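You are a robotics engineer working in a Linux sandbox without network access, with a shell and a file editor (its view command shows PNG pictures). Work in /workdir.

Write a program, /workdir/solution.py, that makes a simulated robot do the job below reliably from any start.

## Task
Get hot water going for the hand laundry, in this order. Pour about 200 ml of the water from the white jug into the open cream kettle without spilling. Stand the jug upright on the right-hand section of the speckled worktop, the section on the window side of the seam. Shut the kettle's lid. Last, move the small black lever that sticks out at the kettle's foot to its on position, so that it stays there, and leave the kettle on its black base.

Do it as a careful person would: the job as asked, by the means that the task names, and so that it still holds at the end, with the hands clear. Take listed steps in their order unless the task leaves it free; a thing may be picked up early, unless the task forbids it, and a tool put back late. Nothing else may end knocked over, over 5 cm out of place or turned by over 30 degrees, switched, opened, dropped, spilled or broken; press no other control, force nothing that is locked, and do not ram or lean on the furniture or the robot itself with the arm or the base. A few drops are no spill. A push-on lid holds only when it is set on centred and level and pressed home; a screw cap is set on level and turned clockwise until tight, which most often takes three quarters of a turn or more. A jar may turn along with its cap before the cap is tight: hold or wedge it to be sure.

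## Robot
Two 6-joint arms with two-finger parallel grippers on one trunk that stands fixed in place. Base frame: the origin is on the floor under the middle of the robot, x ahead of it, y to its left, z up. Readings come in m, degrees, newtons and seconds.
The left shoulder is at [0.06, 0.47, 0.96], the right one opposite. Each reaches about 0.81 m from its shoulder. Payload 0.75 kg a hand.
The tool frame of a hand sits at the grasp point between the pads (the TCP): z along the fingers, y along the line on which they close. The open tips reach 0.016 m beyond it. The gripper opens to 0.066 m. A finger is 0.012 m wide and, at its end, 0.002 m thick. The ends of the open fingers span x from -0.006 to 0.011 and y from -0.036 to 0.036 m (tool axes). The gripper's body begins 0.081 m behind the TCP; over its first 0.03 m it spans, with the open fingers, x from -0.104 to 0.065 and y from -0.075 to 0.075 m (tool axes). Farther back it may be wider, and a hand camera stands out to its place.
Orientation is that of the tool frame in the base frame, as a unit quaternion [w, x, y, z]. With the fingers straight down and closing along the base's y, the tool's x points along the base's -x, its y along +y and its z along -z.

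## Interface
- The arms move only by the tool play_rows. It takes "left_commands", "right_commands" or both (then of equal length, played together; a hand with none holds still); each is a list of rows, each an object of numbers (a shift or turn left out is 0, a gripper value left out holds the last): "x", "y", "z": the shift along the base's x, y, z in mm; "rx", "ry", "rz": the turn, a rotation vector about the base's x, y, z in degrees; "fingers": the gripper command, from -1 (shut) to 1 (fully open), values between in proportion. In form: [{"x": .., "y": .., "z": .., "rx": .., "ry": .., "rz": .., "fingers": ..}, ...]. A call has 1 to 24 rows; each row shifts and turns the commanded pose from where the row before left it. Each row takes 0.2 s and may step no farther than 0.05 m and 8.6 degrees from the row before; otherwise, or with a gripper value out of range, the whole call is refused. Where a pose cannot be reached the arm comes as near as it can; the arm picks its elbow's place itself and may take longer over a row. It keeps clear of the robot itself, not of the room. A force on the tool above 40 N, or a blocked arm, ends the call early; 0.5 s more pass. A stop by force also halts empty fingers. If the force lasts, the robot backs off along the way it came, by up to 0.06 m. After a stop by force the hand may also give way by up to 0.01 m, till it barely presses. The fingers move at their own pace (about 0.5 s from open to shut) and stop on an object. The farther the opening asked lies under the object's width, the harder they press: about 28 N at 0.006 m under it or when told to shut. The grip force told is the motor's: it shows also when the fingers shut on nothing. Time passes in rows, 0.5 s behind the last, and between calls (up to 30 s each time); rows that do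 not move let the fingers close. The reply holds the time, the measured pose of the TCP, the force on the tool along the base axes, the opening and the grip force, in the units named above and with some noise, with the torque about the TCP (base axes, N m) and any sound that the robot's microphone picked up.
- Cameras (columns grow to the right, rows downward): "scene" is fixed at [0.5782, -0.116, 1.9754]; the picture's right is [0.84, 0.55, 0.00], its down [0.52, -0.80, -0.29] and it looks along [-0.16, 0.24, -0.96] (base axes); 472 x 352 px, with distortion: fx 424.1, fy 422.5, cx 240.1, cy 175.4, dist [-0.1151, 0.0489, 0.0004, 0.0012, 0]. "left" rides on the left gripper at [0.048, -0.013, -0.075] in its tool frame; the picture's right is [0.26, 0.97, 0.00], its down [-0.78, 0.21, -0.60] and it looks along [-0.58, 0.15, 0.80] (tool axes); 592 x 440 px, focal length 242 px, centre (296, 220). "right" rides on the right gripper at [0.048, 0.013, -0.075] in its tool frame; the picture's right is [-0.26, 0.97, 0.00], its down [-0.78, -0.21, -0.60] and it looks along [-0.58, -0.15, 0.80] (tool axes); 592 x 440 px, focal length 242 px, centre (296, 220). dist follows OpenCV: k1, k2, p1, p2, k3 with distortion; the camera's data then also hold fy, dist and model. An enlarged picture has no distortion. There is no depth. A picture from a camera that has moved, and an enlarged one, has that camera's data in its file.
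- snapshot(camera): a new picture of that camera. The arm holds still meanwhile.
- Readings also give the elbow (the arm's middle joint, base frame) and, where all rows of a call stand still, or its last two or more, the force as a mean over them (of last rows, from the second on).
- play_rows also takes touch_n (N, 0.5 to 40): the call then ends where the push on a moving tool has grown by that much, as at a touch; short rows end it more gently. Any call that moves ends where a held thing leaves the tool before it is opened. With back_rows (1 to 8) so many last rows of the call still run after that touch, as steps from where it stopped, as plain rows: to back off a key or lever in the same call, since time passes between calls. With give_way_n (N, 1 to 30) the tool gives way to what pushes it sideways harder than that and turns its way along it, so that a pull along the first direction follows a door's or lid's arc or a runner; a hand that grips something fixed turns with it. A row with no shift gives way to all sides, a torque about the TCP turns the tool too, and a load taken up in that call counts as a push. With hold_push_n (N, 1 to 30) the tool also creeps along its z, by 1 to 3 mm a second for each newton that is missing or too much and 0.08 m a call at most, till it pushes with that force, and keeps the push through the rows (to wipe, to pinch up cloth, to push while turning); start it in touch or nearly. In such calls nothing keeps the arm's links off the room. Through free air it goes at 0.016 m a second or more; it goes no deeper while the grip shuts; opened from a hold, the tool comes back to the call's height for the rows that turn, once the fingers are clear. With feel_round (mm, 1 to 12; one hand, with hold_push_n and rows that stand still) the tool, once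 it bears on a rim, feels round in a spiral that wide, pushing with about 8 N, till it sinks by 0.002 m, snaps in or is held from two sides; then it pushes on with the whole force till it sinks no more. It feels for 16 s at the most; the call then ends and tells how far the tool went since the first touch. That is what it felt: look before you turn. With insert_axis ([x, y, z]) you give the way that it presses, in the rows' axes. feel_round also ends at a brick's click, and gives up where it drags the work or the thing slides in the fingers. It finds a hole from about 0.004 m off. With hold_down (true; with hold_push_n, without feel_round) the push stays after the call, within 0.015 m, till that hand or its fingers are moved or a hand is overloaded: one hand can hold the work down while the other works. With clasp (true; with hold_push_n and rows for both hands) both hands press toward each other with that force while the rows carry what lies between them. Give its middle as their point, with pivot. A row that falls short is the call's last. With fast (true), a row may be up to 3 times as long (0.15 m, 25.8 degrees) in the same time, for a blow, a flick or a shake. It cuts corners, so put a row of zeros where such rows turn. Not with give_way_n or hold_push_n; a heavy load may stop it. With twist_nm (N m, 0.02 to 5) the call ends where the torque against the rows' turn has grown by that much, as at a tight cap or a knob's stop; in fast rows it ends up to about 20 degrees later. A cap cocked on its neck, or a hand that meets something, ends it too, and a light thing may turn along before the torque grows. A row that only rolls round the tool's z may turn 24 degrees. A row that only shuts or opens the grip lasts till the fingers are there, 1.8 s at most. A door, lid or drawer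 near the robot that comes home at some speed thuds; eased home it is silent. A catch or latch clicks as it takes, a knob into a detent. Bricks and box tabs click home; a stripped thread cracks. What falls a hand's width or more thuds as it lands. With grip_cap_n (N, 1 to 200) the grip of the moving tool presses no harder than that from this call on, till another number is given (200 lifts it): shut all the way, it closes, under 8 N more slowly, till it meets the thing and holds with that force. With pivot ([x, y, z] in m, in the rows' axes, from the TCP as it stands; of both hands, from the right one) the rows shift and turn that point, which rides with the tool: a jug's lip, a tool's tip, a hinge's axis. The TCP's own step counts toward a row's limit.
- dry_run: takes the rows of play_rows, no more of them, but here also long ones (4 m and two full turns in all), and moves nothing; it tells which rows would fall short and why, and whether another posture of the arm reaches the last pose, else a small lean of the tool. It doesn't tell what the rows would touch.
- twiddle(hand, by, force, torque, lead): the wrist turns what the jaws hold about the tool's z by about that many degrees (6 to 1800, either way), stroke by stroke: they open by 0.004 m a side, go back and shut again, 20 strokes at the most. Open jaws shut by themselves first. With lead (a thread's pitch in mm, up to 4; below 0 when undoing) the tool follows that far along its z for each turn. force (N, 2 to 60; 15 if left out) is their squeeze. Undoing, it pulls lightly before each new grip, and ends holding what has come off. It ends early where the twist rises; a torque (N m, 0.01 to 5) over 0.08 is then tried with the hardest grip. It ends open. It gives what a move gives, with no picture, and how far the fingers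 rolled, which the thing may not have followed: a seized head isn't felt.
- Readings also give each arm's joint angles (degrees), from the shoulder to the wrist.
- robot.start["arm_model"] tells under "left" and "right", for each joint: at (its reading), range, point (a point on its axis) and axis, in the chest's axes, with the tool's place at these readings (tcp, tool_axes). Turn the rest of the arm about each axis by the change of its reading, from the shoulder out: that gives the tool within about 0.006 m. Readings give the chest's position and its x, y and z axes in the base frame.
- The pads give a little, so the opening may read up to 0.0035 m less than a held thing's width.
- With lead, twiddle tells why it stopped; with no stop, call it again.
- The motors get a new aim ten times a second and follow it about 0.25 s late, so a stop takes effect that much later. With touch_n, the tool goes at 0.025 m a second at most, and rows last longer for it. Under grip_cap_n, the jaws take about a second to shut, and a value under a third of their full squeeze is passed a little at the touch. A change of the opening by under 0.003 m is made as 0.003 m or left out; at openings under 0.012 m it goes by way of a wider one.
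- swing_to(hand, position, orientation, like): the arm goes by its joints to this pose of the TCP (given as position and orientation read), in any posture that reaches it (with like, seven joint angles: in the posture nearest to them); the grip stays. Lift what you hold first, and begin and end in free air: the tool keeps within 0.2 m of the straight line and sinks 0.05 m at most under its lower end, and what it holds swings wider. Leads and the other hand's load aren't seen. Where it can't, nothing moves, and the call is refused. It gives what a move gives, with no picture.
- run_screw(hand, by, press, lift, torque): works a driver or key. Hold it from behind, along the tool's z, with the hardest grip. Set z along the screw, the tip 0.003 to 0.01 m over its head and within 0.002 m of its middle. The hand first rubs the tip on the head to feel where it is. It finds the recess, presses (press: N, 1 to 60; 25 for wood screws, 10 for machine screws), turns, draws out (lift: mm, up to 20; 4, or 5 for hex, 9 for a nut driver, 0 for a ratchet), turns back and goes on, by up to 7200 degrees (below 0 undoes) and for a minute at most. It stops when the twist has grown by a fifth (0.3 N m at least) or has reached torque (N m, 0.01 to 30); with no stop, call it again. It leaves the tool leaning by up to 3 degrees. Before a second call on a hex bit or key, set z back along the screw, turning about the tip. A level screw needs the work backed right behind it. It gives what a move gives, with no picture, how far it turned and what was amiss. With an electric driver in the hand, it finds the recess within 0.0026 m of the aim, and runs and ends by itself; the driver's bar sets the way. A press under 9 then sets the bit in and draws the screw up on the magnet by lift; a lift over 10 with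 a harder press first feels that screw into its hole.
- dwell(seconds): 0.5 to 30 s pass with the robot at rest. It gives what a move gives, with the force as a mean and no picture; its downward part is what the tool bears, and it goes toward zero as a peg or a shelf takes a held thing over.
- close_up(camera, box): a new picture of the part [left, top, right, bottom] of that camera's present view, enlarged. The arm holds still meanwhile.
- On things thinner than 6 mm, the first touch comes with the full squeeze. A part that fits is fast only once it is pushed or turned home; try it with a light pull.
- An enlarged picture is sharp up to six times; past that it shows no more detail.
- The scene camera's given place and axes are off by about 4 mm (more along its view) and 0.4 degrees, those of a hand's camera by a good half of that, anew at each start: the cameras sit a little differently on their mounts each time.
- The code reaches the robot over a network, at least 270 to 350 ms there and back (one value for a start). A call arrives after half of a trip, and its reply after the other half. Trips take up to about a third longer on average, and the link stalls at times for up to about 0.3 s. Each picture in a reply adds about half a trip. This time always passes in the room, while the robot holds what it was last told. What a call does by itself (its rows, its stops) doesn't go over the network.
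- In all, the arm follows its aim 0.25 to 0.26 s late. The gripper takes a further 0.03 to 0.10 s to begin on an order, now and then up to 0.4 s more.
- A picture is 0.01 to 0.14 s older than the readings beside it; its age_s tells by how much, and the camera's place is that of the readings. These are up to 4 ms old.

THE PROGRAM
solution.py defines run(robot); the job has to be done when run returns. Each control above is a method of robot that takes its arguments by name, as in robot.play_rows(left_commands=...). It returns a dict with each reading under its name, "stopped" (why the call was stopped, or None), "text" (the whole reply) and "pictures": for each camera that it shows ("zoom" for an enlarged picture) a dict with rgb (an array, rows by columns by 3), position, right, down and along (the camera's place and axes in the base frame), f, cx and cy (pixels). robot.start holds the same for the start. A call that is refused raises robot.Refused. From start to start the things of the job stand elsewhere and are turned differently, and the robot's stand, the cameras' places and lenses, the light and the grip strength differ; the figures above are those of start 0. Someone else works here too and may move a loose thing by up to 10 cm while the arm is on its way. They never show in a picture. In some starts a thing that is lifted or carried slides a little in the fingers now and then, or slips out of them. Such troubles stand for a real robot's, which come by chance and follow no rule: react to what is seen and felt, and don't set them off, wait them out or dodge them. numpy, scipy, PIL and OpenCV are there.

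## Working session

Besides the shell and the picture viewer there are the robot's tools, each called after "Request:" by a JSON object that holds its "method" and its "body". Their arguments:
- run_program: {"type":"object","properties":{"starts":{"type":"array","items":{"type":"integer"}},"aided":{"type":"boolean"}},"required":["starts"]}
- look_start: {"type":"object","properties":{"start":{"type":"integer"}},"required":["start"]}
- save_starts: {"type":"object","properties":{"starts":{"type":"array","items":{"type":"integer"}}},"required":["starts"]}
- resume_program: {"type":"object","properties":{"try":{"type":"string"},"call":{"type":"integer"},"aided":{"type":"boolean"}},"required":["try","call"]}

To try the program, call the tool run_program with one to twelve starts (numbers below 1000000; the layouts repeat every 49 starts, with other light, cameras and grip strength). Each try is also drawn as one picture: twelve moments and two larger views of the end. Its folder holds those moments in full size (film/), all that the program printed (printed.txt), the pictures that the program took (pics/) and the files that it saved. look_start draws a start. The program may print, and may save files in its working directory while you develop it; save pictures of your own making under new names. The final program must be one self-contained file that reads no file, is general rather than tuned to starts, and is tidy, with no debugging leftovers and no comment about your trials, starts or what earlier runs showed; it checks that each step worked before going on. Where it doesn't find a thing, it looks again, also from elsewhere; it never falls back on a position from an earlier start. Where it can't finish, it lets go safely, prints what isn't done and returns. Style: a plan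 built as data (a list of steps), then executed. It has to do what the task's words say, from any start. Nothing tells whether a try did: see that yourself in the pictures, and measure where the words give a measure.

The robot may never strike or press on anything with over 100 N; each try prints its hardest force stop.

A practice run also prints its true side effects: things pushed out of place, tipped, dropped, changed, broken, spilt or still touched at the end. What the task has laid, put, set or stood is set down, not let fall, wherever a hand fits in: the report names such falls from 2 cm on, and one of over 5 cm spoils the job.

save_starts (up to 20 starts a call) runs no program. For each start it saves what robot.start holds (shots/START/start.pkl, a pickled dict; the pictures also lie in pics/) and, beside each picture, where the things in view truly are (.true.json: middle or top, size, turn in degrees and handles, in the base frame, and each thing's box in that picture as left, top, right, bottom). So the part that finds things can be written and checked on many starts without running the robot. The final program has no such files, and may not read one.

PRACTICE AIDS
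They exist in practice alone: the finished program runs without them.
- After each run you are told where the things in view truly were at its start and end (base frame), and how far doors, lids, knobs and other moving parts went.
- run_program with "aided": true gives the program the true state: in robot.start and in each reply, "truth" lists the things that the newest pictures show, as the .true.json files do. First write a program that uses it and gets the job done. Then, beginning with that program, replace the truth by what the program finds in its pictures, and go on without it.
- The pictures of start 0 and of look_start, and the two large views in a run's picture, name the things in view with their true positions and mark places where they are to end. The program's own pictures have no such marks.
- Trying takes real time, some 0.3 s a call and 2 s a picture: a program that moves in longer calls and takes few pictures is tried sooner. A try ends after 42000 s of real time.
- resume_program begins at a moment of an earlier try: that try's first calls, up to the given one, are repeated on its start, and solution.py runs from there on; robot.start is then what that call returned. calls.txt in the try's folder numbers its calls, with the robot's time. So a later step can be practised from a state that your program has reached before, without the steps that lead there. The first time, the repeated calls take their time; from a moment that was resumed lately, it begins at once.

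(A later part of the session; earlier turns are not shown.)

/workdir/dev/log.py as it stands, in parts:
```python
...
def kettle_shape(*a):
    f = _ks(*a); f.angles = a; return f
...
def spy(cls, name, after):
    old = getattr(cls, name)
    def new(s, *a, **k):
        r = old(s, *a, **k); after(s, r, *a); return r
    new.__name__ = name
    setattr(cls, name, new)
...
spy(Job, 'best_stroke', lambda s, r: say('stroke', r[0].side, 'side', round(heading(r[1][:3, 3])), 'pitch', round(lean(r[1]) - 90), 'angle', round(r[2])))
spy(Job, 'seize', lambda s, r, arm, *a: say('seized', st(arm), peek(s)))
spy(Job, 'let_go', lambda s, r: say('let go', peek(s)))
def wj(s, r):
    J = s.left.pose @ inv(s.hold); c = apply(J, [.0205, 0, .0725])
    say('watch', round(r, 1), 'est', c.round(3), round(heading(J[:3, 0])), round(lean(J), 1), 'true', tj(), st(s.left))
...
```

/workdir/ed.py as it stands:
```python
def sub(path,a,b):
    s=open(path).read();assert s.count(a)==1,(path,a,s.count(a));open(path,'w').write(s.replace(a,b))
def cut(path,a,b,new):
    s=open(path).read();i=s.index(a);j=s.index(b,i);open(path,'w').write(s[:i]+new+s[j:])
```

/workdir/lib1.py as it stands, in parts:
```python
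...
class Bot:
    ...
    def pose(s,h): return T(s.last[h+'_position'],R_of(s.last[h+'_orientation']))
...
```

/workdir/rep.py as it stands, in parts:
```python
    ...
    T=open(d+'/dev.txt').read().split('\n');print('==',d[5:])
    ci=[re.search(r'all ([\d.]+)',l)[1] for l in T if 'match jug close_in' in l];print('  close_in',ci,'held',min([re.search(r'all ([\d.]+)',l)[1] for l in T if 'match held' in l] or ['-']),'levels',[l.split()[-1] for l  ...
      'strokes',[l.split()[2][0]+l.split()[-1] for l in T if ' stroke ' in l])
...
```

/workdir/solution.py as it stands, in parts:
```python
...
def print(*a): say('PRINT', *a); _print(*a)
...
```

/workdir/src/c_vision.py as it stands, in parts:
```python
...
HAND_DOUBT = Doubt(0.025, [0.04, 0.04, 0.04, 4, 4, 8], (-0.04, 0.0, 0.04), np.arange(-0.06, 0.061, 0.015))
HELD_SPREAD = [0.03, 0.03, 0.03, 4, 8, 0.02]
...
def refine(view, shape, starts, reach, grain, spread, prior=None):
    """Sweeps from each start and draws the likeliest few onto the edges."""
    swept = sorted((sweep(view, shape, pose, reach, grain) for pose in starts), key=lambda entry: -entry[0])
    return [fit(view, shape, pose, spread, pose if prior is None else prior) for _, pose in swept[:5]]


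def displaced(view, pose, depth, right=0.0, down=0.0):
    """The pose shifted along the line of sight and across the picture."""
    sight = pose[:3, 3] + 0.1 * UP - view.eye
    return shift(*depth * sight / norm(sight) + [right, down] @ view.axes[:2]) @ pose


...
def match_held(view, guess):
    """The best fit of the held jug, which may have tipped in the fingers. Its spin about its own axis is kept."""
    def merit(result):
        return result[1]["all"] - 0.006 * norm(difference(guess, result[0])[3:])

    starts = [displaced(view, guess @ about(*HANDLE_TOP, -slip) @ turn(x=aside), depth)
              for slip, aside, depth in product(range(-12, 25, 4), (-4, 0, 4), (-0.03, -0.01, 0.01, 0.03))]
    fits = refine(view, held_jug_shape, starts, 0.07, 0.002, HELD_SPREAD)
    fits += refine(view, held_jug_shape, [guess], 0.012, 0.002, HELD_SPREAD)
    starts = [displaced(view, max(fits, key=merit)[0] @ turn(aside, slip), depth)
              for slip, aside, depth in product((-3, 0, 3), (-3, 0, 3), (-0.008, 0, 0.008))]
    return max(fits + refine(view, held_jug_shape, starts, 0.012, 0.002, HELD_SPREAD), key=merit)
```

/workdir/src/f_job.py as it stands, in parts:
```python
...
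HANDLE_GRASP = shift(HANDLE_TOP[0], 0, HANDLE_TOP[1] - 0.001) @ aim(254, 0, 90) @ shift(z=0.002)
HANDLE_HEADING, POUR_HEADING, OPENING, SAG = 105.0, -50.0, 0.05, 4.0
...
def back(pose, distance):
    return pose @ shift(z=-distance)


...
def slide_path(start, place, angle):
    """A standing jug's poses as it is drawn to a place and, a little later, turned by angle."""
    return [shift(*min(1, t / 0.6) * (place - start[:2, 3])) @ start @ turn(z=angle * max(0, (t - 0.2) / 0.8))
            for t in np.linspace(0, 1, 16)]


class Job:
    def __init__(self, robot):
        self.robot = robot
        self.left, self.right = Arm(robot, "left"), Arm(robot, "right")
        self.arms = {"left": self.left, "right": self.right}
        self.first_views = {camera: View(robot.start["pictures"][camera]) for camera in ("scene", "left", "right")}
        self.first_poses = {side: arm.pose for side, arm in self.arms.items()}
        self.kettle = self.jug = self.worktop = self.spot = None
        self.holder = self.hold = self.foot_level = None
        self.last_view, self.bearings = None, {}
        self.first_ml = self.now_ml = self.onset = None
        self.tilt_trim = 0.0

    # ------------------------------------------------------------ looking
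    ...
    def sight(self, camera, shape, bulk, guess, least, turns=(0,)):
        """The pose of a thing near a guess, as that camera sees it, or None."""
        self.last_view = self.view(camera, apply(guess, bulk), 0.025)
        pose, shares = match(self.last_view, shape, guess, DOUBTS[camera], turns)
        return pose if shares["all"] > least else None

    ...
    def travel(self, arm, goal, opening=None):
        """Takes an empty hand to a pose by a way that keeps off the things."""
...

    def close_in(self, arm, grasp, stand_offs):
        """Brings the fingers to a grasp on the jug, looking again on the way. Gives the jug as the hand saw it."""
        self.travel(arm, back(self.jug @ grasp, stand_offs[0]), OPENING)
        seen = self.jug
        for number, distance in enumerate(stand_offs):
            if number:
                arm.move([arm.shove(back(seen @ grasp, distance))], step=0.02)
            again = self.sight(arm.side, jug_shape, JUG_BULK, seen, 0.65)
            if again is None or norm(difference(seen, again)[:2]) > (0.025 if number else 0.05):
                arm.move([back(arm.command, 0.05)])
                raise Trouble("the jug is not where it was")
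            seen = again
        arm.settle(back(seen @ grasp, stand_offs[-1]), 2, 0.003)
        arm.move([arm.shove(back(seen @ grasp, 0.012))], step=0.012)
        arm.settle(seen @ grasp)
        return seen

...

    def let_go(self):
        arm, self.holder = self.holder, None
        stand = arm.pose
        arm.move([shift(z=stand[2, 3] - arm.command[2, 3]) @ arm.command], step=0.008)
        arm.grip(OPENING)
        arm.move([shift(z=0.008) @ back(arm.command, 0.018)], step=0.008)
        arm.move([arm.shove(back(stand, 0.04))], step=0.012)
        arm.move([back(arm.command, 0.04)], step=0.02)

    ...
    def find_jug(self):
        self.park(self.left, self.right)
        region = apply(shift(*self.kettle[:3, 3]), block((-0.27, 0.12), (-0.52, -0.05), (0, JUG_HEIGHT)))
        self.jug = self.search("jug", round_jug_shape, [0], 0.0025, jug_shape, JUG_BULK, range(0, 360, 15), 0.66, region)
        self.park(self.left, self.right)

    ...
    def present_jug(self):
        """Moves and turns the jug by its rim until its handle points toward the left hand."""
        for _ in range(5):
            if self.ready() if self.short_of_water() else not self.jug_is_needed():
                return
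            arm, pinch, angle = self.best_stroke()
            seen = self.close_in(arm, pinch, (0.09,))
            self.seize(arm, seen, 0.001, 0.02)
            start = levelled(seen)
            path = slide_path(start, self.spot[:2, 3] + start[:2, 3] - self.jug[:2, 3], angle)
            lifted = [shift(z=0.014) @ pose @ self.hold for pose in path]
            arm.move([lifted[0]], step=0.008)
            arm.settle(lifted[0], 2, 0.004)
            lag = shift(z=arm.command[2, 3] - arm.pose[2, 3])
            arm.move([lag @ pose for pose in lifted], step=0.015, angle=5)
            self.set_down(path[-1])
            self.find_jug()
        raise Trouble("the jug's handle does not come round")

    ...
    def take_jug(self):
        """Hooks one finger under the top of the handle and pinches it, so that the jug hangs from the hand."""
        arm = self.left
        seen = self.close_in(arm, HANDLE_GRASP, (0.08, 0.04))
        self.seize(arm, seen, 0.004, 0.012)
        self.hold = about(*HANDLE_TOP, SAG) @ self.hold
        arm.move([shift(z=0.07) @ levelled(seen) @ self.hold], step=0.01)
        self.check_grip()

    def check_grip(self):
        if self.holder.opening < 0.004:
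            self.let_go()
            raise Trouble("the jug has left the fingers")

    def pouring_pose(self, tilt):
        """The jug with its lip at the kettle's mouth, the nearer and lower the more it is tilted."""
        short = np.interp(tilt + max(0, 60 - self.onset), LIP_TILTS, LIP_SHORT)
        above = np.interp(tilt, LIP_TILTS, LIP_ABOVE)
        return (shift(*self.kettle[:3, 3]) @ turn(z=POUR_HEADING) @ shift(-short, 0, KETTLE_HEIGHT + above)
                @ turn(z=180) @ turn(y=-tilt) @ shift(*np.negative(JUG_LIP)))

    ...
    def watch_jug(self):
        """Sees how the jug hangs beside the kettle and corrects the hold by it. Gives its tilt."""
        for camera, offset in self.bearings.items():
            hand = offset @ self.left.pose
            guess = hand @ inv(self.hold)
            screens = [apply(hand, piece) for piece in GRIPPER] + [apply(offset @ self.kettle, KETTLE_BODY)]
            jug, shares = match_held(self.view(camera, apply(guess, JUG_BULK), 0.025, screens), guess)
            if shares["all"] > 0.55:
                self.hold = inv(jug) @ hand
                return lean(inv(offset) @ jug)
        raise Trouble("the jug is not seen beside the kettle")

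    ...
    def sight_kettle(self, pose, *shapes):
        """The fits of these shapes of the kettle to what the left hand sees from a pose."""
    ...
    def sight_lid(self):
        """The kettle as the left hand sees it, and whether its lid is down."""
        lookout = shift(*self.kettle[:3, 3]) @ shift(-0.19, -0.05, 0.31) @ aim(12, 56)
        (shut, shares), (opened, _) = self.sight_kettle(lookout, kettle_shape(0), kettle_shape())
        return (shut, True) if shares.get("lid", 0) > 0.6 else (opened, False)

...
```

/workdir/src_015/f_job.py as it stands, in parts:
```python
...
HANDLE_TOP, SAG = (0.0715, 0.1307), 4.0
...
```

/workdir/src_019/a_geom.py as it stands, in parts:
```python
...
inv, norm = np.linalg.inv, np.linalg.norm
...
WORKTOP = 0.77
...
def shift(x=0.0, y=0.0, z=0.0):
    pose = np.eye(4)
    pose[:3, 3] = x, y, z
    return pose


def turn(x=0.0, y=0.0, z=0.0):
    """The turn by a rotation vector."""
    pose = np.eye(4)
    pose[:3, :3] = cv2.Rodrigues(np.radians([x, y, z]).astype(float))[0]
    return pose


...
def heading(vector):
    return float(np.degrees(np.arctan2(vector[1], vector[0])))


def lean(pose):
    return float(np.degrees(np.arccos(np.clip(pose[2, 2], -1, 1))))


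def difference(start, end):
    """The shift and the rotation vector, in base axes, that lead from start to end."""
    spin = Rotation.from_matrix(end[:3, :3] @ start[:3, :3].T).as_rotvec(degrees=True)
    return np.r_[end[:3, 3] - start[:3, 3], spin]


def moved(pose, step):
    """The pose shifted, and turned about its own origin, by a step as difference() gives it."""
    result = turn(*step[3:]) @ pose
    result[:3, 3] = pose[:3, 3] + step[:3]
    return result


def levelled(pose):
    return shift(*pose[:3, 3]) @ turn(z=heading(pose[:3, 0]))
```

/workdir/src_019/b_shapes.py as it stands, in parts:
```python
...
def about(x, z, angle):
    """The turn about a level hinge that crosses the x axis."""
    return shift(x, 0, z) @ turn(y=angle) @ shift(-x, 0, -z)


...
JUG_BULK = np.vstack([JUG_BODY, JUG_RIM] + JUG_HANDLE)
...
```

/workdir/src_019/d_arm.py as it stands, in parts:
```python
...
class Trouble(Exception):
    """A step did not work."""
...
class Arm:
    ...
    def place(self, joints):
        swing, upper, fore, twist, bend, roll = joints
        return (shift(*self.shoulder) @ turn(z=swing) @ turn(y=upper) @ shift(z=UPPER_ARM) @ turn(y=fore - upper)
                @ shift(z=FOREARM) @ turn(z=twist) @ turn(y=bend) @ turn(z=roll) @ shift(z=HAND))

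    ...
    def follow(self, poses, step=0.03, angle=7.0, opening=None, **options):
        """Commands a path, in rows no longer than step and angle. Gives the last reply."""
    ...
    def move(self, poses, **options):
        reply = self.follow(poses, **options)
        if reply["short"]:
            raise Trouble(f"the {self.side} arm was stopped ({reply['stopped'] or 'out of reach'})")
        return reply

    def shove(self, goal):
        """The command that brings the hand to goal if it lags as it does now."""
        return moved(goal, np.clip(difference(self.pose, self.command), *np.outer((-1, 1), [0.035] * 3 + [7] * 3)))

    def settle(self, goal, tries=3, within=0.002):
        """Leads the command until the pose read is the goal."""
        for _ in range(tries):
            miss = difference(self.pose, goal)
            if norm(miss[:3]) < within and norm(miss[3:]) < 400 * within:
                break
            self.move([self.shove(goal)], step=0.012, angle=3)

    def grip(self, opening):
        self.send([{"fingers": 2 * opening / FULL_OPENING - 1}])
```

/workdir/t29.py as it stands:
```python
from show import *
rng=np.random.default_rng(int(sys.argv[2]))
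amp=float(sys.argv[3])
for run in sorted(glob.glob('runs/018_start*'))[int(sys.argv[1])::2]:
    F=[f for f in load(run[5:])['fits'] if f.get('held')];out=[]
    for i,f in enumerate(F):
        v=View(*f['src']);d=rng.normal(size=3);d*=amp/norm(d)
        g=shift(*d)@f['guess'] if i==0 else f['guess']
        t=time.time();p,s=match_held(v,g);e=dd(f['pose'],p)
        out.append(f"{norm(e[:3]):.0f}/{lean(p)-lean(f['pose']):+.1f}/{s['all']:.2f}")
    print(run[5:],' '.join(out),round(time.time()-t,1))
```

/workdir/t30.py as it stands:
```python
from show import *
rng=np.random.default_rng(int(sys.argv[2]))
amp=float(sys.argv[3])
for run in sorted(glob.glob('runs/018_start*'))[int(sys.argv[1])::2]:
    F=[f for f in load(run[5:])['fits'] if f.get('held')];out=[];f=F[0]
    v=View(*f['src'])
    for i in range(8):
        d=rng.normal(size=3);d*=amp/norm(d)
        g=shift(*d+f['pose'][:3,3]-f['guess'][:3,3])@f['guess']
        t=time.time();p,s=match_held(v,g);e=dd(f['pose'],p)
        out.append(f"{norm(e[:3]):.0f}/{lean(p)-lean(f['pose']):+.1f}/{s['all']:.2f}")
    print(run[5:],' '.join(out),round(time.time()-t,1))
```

```bash
cd /workdir && sed -i 's/(-4, 0, 4), (-0.03, -0.01, 0.01, 0.03))\]/(-4, 0, 4), np.arange(-0.05, 0.06, 0.02))]/' src/c_vision.py && (python t30.py 0 1 0.055 & python t30.py 1 2 0.055; wait)
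python - <<'E'
from ed import sub, cut
F='src/f_job.py'
sub(F,'''        self.holder = self.hold = self.foot_level = None
''','''        self.holder = self.hold = self.misread = None
''')
sub(F,"        self.tilt_trim = 0.0\n","        self.tilt_trim = self.handle_trim = 0.0\n")
cut(F,'    def close_in(self','    def let_go(self','''    def locate(self, arm, lookout):
        """The jug as a hand sees it from a pose in the jug's frame. A hand can be some centimetres off its
        readings; where the jug seems far off, a new look from above tells that from a jug that has been moved."""
        guess = self.jug
        for aside in (-0.03, 0.045, -0.05, 0):
            self.travel(arm, guess @ lookout, OPENING)
            seen = self.sight(arm.side, jug_shape, JUG_BULK, guess, 0.7)
            if seen is not None and norm(difference(guess, seen)[:3]) < 0.035:
                return seen
            arm.move([back(arm.command, 0.04)])
            before = self.jug
            self.find_jug()
            if norm(difference(before, self.jug)[:2]) > 0.01:
                raise Trouble("the jug has been moved")
            guess = shift(*aside * (self.jug @ lookout)[:3, 0]) @ self.jug if seen is None else seen
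        raise Trouble(f"the {arm.side} hand does not see the jug")

    def close_in(self, arm, grasp, aside):
        """Brings the fingers to a grasp on the jug, looking again on the way. Gives the jug as the hand saw it."""
        first = self.locate(arm, back(grasp, 0.09) @ shift(aside))
        arm.move([arm.shove(back(first @ grasp, 0.06)), arm.shove(back(first @ grasp, 0.045))], step=0.015)
        seen = self.sight(arm.side, jug_shape, JUG_BULK, first, 0.7)
        if seen is None or norm(difference(first, seen)[:3]) > 0.025:
            arm.move([back(arm.command, 0.05)])
            raise Trouble("the jug is not where it was")
        arm.settle(back(seen @ grasp, 0.04), 2, 0.003)
        arm.move([arm.shove(back(seen @ grasp, 0.012))], step=0.012)
        arm.settle(seen @ grasp)
        return seen

    def seize(self, arm, seen, thinnest, thickest):
        arm.grip(0)
        self.holder, self.hold = arm, inv(levelled(seen)) @ arm.pose
        self.misread = shift(*difference(self.jug, seen)[:3])
        self.misgrip = int(arm.opening > thickest) - int(arm.opening < thinnest)
        if self.misgrip:
            self.let_go()
            raise Trouble("the fingers did not close on the jug as they should")

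    def hand_for(self, jug):
        """The pose that the holding hand reads when the jug is at this pose."""
        return self.misread @ jug @ self.hold

    def held_jug(self):
        return inv(self.misread) @ self.holder.pose @ inv(self.hold)

    def set_down(self, place):
        """Lowers the held jug until the worktop bears it, lets go and draws the hand back."""
        arm, goal = self.holder, self.hand_for(place)
        arm.move([arm.shove(shift(z=0.02) @ goal)], step=0.012, angle=4)
        heights = [arm.pose[2, 3] - goal[2, 3]]
        while len(heights) < 20 and heights[-1] > -0.03:
            if arm.follow([shift(z=-0.005) @ arm.command], step=0.003)["short"]:
                break
            heights.append(arm.pose[2, 3] - goal[2, 3])
            stalled = len(heights) > 3 and heights[-4] - heights[-1] < 0.005
            if stalled and (heights[-1] < 0.012 or arm.pose[2, 3] - arm.command[2, 3] > 0.015):
                break
        if heights[-1] > 0.04:
            raise Trouble("the jug does not come down on the worktop")
        self.let_go()
        self.jug = shift(z=WORKTOP - place[2, 3]) @ place

''')
E
grep -n "self.hold\|foot_level\|close_in" src/f_job.py
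```

```text
018_start1 0/-0.0/0.79 0/-0.0/0.79 0/-0.0/0.80 1/+0.3/0.75 0/-0.0/0.79 0/-0.0/0.80 0/-0.0/0.79 0/-0.0/0.80 0.7
018_start21 0/+0.0/0.77 52/-0.7/0.64 56/-3.0/0.42 0/-0.0/0.77 0/+0.0/0.77 0/+0.0/0.77 0/+0.0/0.77 0/+0.0/0.77 0.7
018_start26 3/-0.4/0.75 3/-0.4/0.74 60/+10.6/0.41 3/-0.4/0.73 0/+0.0/0.70 3/-0.4/0.74 3/-0.4/0.74 3/-0.4/0.75 0.7
018_start4 0/+0.0/0.80 29/+0.4/0.61 59/+12.2/0.47 105/+0.9/0.43 0/-0.0/0.80 0/+0.0/0.80 44/+0.2/0.60 22/+2.7/0.63 0.6
018_start15 57/-5.3/0.35 0/-0.0/0.81 0/-0.0/0.81 0/-0.0/0.81 0/-0.0/0.81 0/-0.0/0.81 0/-0.0/0.81 0/-0.0/0.81 0.7
018_start25 0/-0.0/0.80 0/-0.0/0.79 0/-0.0/0.79 0/-0.0/0.80 0/-0.0/0.81 0/-0.0/0.81 0/-0.0/0.81 0/-0.0/0.79 0.7
018_start3 0/-0.0/0.76 0/-0.0/0.76 41/+5.7/0.57 0/-0.0/0.76 0/-0.0/0.75 0/-0.0/0.76 0/-0.0/0.76 0/-0.0/0.76 0.7
018_start6 0/-0.0/0.75 0/-0.0/0.75 0/-0.0/0.75 0/-0.0/0.75 0/-0.0/0.75 0/-0.0/0.75 66/-1.9/0.32 0/-0.0/0.75 0.6
41:        self.holder = self.hold = self.misread = None
152:    def close_in(self, arm, grasp, aside):
167:        self.holder, self.hold = arm, inv(levelled(seen)) @ arm.pose
176:        return self.misread @ jug @ self.hold
179:        return inv(self.misread) @ self.holder.pose @ inv(self.hold)
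183:        arm, goal = self.holder, self.hand_for(place)
199:        arm, self.holder = self.holder, None
274:            seen = self.close_in(arm, pinch, (0.09,))
278:            lifted = [shift(z=0.014) @ pose @ self.hold for pose in path]
316:        seen = self.close_in(arm, HANDLE_GRASP, (0.08, 0.04))
318:        self.hold = about(*HANDLE_TOP, SAG) @ self.hold
319:        arm.move([shift(z=0.07) @ levelled(seen) @ self.hold], step=0.01)
323:        if self.holder.opening < 0.004:
340:        self.left.move([pose @ self.hold for pose in poses], **options)
355:            guess = hand @ inv(self.hold)
359:                self.hold = inv(jug) @ hand
366:        tilt = lean(arm.pose @ inv(self.hold))
367:        path = [self.pouring_pose(t) @ self.hold for t in np.linspace(tilt, goal, 5)[1:]]
398:        y = (self.left.pose @ inv(self.hold))[1, 3]
496:        if self.holder is not None:
497:            jug = self.holder.pose @ inv(self.hold)
500:            self.park(*(arm for arm in self.arms.values() if arm is not self.holder))
```

```bash
cd /workdir && python - <<'E'
from ed import sub, cut
V='src/c_vision.py'
cut(V,'    starts = [displaced(view, guess @ about','    fits += refine','''    _, _, sides, depths = HAND_DOUBT
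    starts = [displaced(view, guess @ about(*HANDLE_TOP, -slip), *offset)
              for slip, *offset in product(range(-12, 25, 6), depths, sides, sides)]
    fits = refine(view, held_jug_shape, starts, 0.025, 0.002, HELD_SPREAD)
''')
F='src/f_job.py'
cut(F,'    def close_in(self','    def seize(self','''    def look_closer(self, arm, first, lookout):
        arm.move([arm.shove(first @ back(lookout, 0.02)), arm.shove(first @ lookout)], step=0.02)
        seen = self.sight(arm.side, jug_shape, JUG_BULK, first, 0.7)
        if seen is None or norm(difference(first, seen)[:3]) > 0.025:
            arm.move([back(arm.command, 0.05)])
            raise Trouble("the jug is not where it was")
        return seen

    def close_in(self, arm, grasp, stand_off):
        arm.settle(back(grasp, stand_off), 2, 0.003)
        arm.move([arm.shove(back(grasp, 0.012))], step=0.012)
        arm.settle(grasp)
        arm.grip(0)

''')
cut(F,'    def seize(self','    def hand_for(self','''    def take_over(self, arm, seen, thinnest, thickest):
        """Notes how the shut fingers hold the jug; lets go again unless they hold something this thick."""
        self.holder, self.hold = arm, inv(levelled(seen)) @ arm.pose
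        self.misread = shift(*difference(self.jug, seen)[:3])
        if not thinnest < arm.opening < thickest:
            self.let_go()
            raise Trouble("the fingers did not close on the jug as they should")

''')
cut(F,'            seen = self.close_in(arm, pinch','            arm.move([lifted[0]]','''            seen = self.locate(arm, back(pinch, 0.09))
            self.close_in(arm, seen @ pinch, 0.09)
            self.take_over(arm, seen, 0.001, 0.02)
            path = slide_path(self.jug @ turn(z=heading((inv(self.jug) @ seen)[:3, 0])), self.spot[:2, 3], angle)
            lifted = [self.hand_for(shift(z=0.014) @ pose) for pose in path]
''')
cut(F,'        seen = self.close_in(arm, HANDLE_GRASP','        self.check_grip()\n\n    def check_grip','''        grasp = shift(self.handle_trim) @ HANDLE_GRASP
        seen = self.look_closer(arm, self.locate(arm, back(grasp, 0.09) @ shift(-0.02)), back(grasp, 0.04))
        self.close_in(arm, seen @ grasp, 0.04)
        self.handle_trim += 0.002 * (arm.opening >= 0.012)
        self.take_over(arm, seen, 0.004, 0.012)
        self.hold = about(*HANDLE_TOP, SAG) @ self.hold
        arm.move([shift(z=0.07) @ levelled(seen) @ self.hold], step=0.01)
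''')
sub(F,"self.left.move([pose @ self.hold for pose in poses], **options)","self.left.move([self.hand_for(pose) for pose in poses], **options)")
sub(F,"hand = offset @ self.left.pose\n","hand = offset @ inv(self.misread) @ self.left.pose\n")
sub(F,"tilt = lean(arm.pose @ inv(self.hold))\n        path = [self.pouring_pose(t) @ self.hold for t in np.linspace(tilt, goal, 5)[1:]]",
 "path = [self.hand_for(self.pouring_pose(tilt)) for tilt in np.linspace(lean(self.held_jug()), goal, 5)[1:]]")
sub(F,"y = (self.left.pose @ inv(self.hold))[1, 3]","y = self.held_jug()[1, 3]")
sub(F,"jug = self.holder.pose @ inv(self.hold)\n            if lean","jug = self.held_jug()\n            if lean")
sub(F,'''        (shut, shares), (opened, _) = self.sight_kettle(lookout, kettle_shape(0), kettle_shape())
        return (shut, True) if shares.get("lid", 0) > 0.6 else (opened, False)''','''        (shut, if_shut), (opened, if_open) = self.sight_kettle(lookout, kettle_shape(0), kettle_shape())
        return (shut, True) if if_shut.get("lid", 0) > if_open.get("lid", 0) + 0.25 else (opened, False)''')
L='dev/log.py'
sub(L,"spy(Job, 'seize',","spy(Job, 'take_over',")
sub(L,"J = s.left.pose @ inv(s.hold);","J = s.held_jug();")
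sub('rep.py',"if 'match jug close_in' in l]","if 'match jug locate' in l or 'match jug look_closer' in l]")
E
(python t30.py 0 1 0.055 & python t30.py 1 2 0.055; wait); (python t29.py 0 1 0.02 & python t29.py 1 2 0.02; wait)
```

```text
018_start15 0/-0.0/0.81 0/-0.0/0.81 0/-0.0/0.81 0/-0.0/0.81 0/-0.0/0.81 0/-0.0/0.81 0/-0.0/0.81 0/-0.0/0.81 1.5
018_start25 0/-0.0/0.81 0/-0.0/0.81 0/-0.0/0.79 0/-0.0/0.81 0/-0.0/0.81 0/-0.0/0.81 0/-0.0/0.81 0/-0.0/0.81 1.5
018_start3 0/-0.0/0.76 0/-0.0/0.76 0/-0.0/0.76 0/-0.0/0.76 0/-0.0/0.76 0/-0.0/0.76 0/-0.0/0.76 0/-0.0/0.76 1.6
018_start6 0/-0.0/0.75 0/-0.0/0.75 0/-0.0/0.75 0/-0.0/0.75 0/-0.0/0.75 0/-0.0/0.75 0/-0.0/0.75 0/-0.0/0.75 1.3
018_start1 0/-0.0/0.78 0/-0.0/0.79 0/-0.0/0.79 0/-0.0/0.79 0/-0.0/0.79 0/-0.0/0.79 0/-0.0/0.79 0/-0.0/0.79 1.5
018_start21 0/+0.0/0.77 0/+0.0/0.77 0/+0.0/0.77 0/+0.0/0.77 0/+0.0/0.77 0/+0.0/0.77 0/+0.0/0.77 0/+0.0/0.77 1.6
018_start26 3/-0.4/0.74 3/-0.4/0.75 3/-0.4/0.75 3/-0.4/0.74 3/-0.4/0.74 3/-0.4/0.74 3/-0.4/0.75 3/-0.4/0.73 1.7
018_start4 0/+0.0/0.80 0/+0.0/0.80 0/+0.0/0.80 0/+0.0/0.80 0/+0.0/0.80 0/+0.0/0.80 0/+0.0/0.80 0/+0.0/0.80 1.4
018_start1 0/-0.0/0.78 0/+0.0/0.75 1/-0.2/0.77 1/-0.3/0.75 0/+0.0/0.79 0/+0.0/0.76 0/+0.0/0.76 3/+0.3/0.76 1.4
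018_start21 0/+0.0/0.77 0/-0.0/0.77 0/-0.0/0.70 0/-0.0/0.71 0/-0.1/0.68 0/-0.0/0.74 0/-0.0/0.76 1.4
018_start26 3/-0.4/0.75 0/+0.0/0.75 2/+0.0/0.74 0/+0.1/0.72 0/+0.1/0.73 0/+0.1/0.72 0/-0.0/0.77 1.5
018_start4 0/+0.0/0.80 0/+0.0/0.78 2/+0.3/0.77 0/-0.0/0.78 0/+0.0/0.77 0/-0.0/0.78 0/+0.0/0.80 1.4
018_start15 0/-0.0/0.81 0/+0.0/0.79 0/-0.0/0.77 0/+0.0/0.78 0/+0.0/0.70 0/-0.0/0.72 0/-0.0/0.81 1.4
018_start25 0/-0.0/0.81 0/+0.0/0.76 2/-0.0/0.75 1/-0.5/0.78 0/+0.0/0.74 0/+0.1/0.75 0/-0.0/0.80 1.4
018_start3 0/-0.0/0.76 2/-0.5/0.76 1/+0.1/0.77 0/-0.0/0.75 0/+0.1/0.72 0/+0.1/0.72 0/+0.0/0.70 0/+0.0/0.80 1.5
018_start6 0/-0.0/0.75 1/+0.5/0.73 0/-0.0/0.75 0/+0.0/0.74 0/+0.0/0.73 0/+0.0/0.70 0/+0.0/0.70 0/-0.0/0.76 1.4
```

```bash
cd /workdir && python - <<'E'
from ed import sub, cut
F='src/f_job.py'
sub(F,'''        arm, goal = self.holder, self.hand_for(place)
''','''        place = shift(z=WORKTOP - place[2, 3]) @ place
        arm, goal = self.holder, self.hand_for(place)
''')
sub(F,'''        self.let_go()
        self.jug = shift(z=WORKTOP - place[2, 3]) @ place
''','''        self.let_go()
        self.jug = place
''')
E
cat build.py; python build.py log tail && python -m pyflakes solution.py 2>/dev/null; python -c "
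import importlib.util as u
s=u.spec_from_file_location('s','solution.py');m=u.module_from_spec(s);s.loader.exec_module(m);print([p.name for p in m.PLAN])"; sed -n '/def present_jug/,/def top_view/p;/def take_jug/,/def check_grip/p' src/f_job.py
```

```text
import sys,glob
parts=sorted(glob.glob('src/*.py'))+['dev/'+a+'.py' for a in sys.argv[1:]]
open('solution.py','w').write(''.join(open(p).read() for p in parts))
['find the kettle', 'find the jug', 'choose a clear place on the right-hand section', "bring the jug's handle round to the left hand", 'read the water level in the jug', 'floor', 'take the jug by its handle', 'pour about 200 ml into the kettle', 'stand the jug on the right-hand section', 'check the amount poured', 'floor2', 'shut the lid', 'switch the kettle on', 'take the hands away']
    def present_jug(self):
        """Moves and turns the jug by its rim until its handle points toward the left hand."""
        for _ in range(5):
            if self.ready() if self.short_of_water() else not self.jug_is_needed():
                return
            arm, pinch, angle = self.best_stroke()
            seen = self.locate(arm, back(pinch, 0.09))
            self.close_in(arm, seen @ pinch, 0.09)
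            self.take_over(arm, seen, 0.001, 0.02)
            path = slide_path(self.jug @ turn(z=heading((inv(self.jug) @ seen)[:3, 0])), self.spot[:2, 3], angle)
            lifted = [self.hand_for(shift(z=0.014) @ pose) for pose in path]
            arm.move([lifted[0]], step=0.008)
            arm.settle(lifted[0], 2, 0.004)
            lag = shift(z=arm.command[2, 3] - arm.pose[2, 3])
            arm.move([lag @ pose for pose in lifted], step=0.015, angle=5)
            self.set_down(path[-1])
            self.find_jug()
        raise Trouble("the jug's handle does not come round")

    def top_view(self, arm):
    def take_jug(self):
        """Hooks one finger under the top of the handle and pinches it, so that the jug hangs from the hand."""
        arm = self.left
        grasp = shift(self.handle_trim) @ HANDLE_GRASP
        seen = self.look_closer(arm, self.locate(arm, back(grasp, 0.09) @ shift(-0.02)), back(grasp, 0.04))
        self.close_in(arm, seen @ grasp, 0.04)
        self.handle_trim += 0.002 * (arm.opening >= 0.012)
        self.take_over(arm, seen, 0.004, 0.012)
        self.hold = about(*HANDLE_TOP, SAG) @ self.hold
        arm.move([shift(z=0.07) @ levelled(seen) @ self.hold], step=0.01)
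        self.check_grip()

    def check_grip(self):
```

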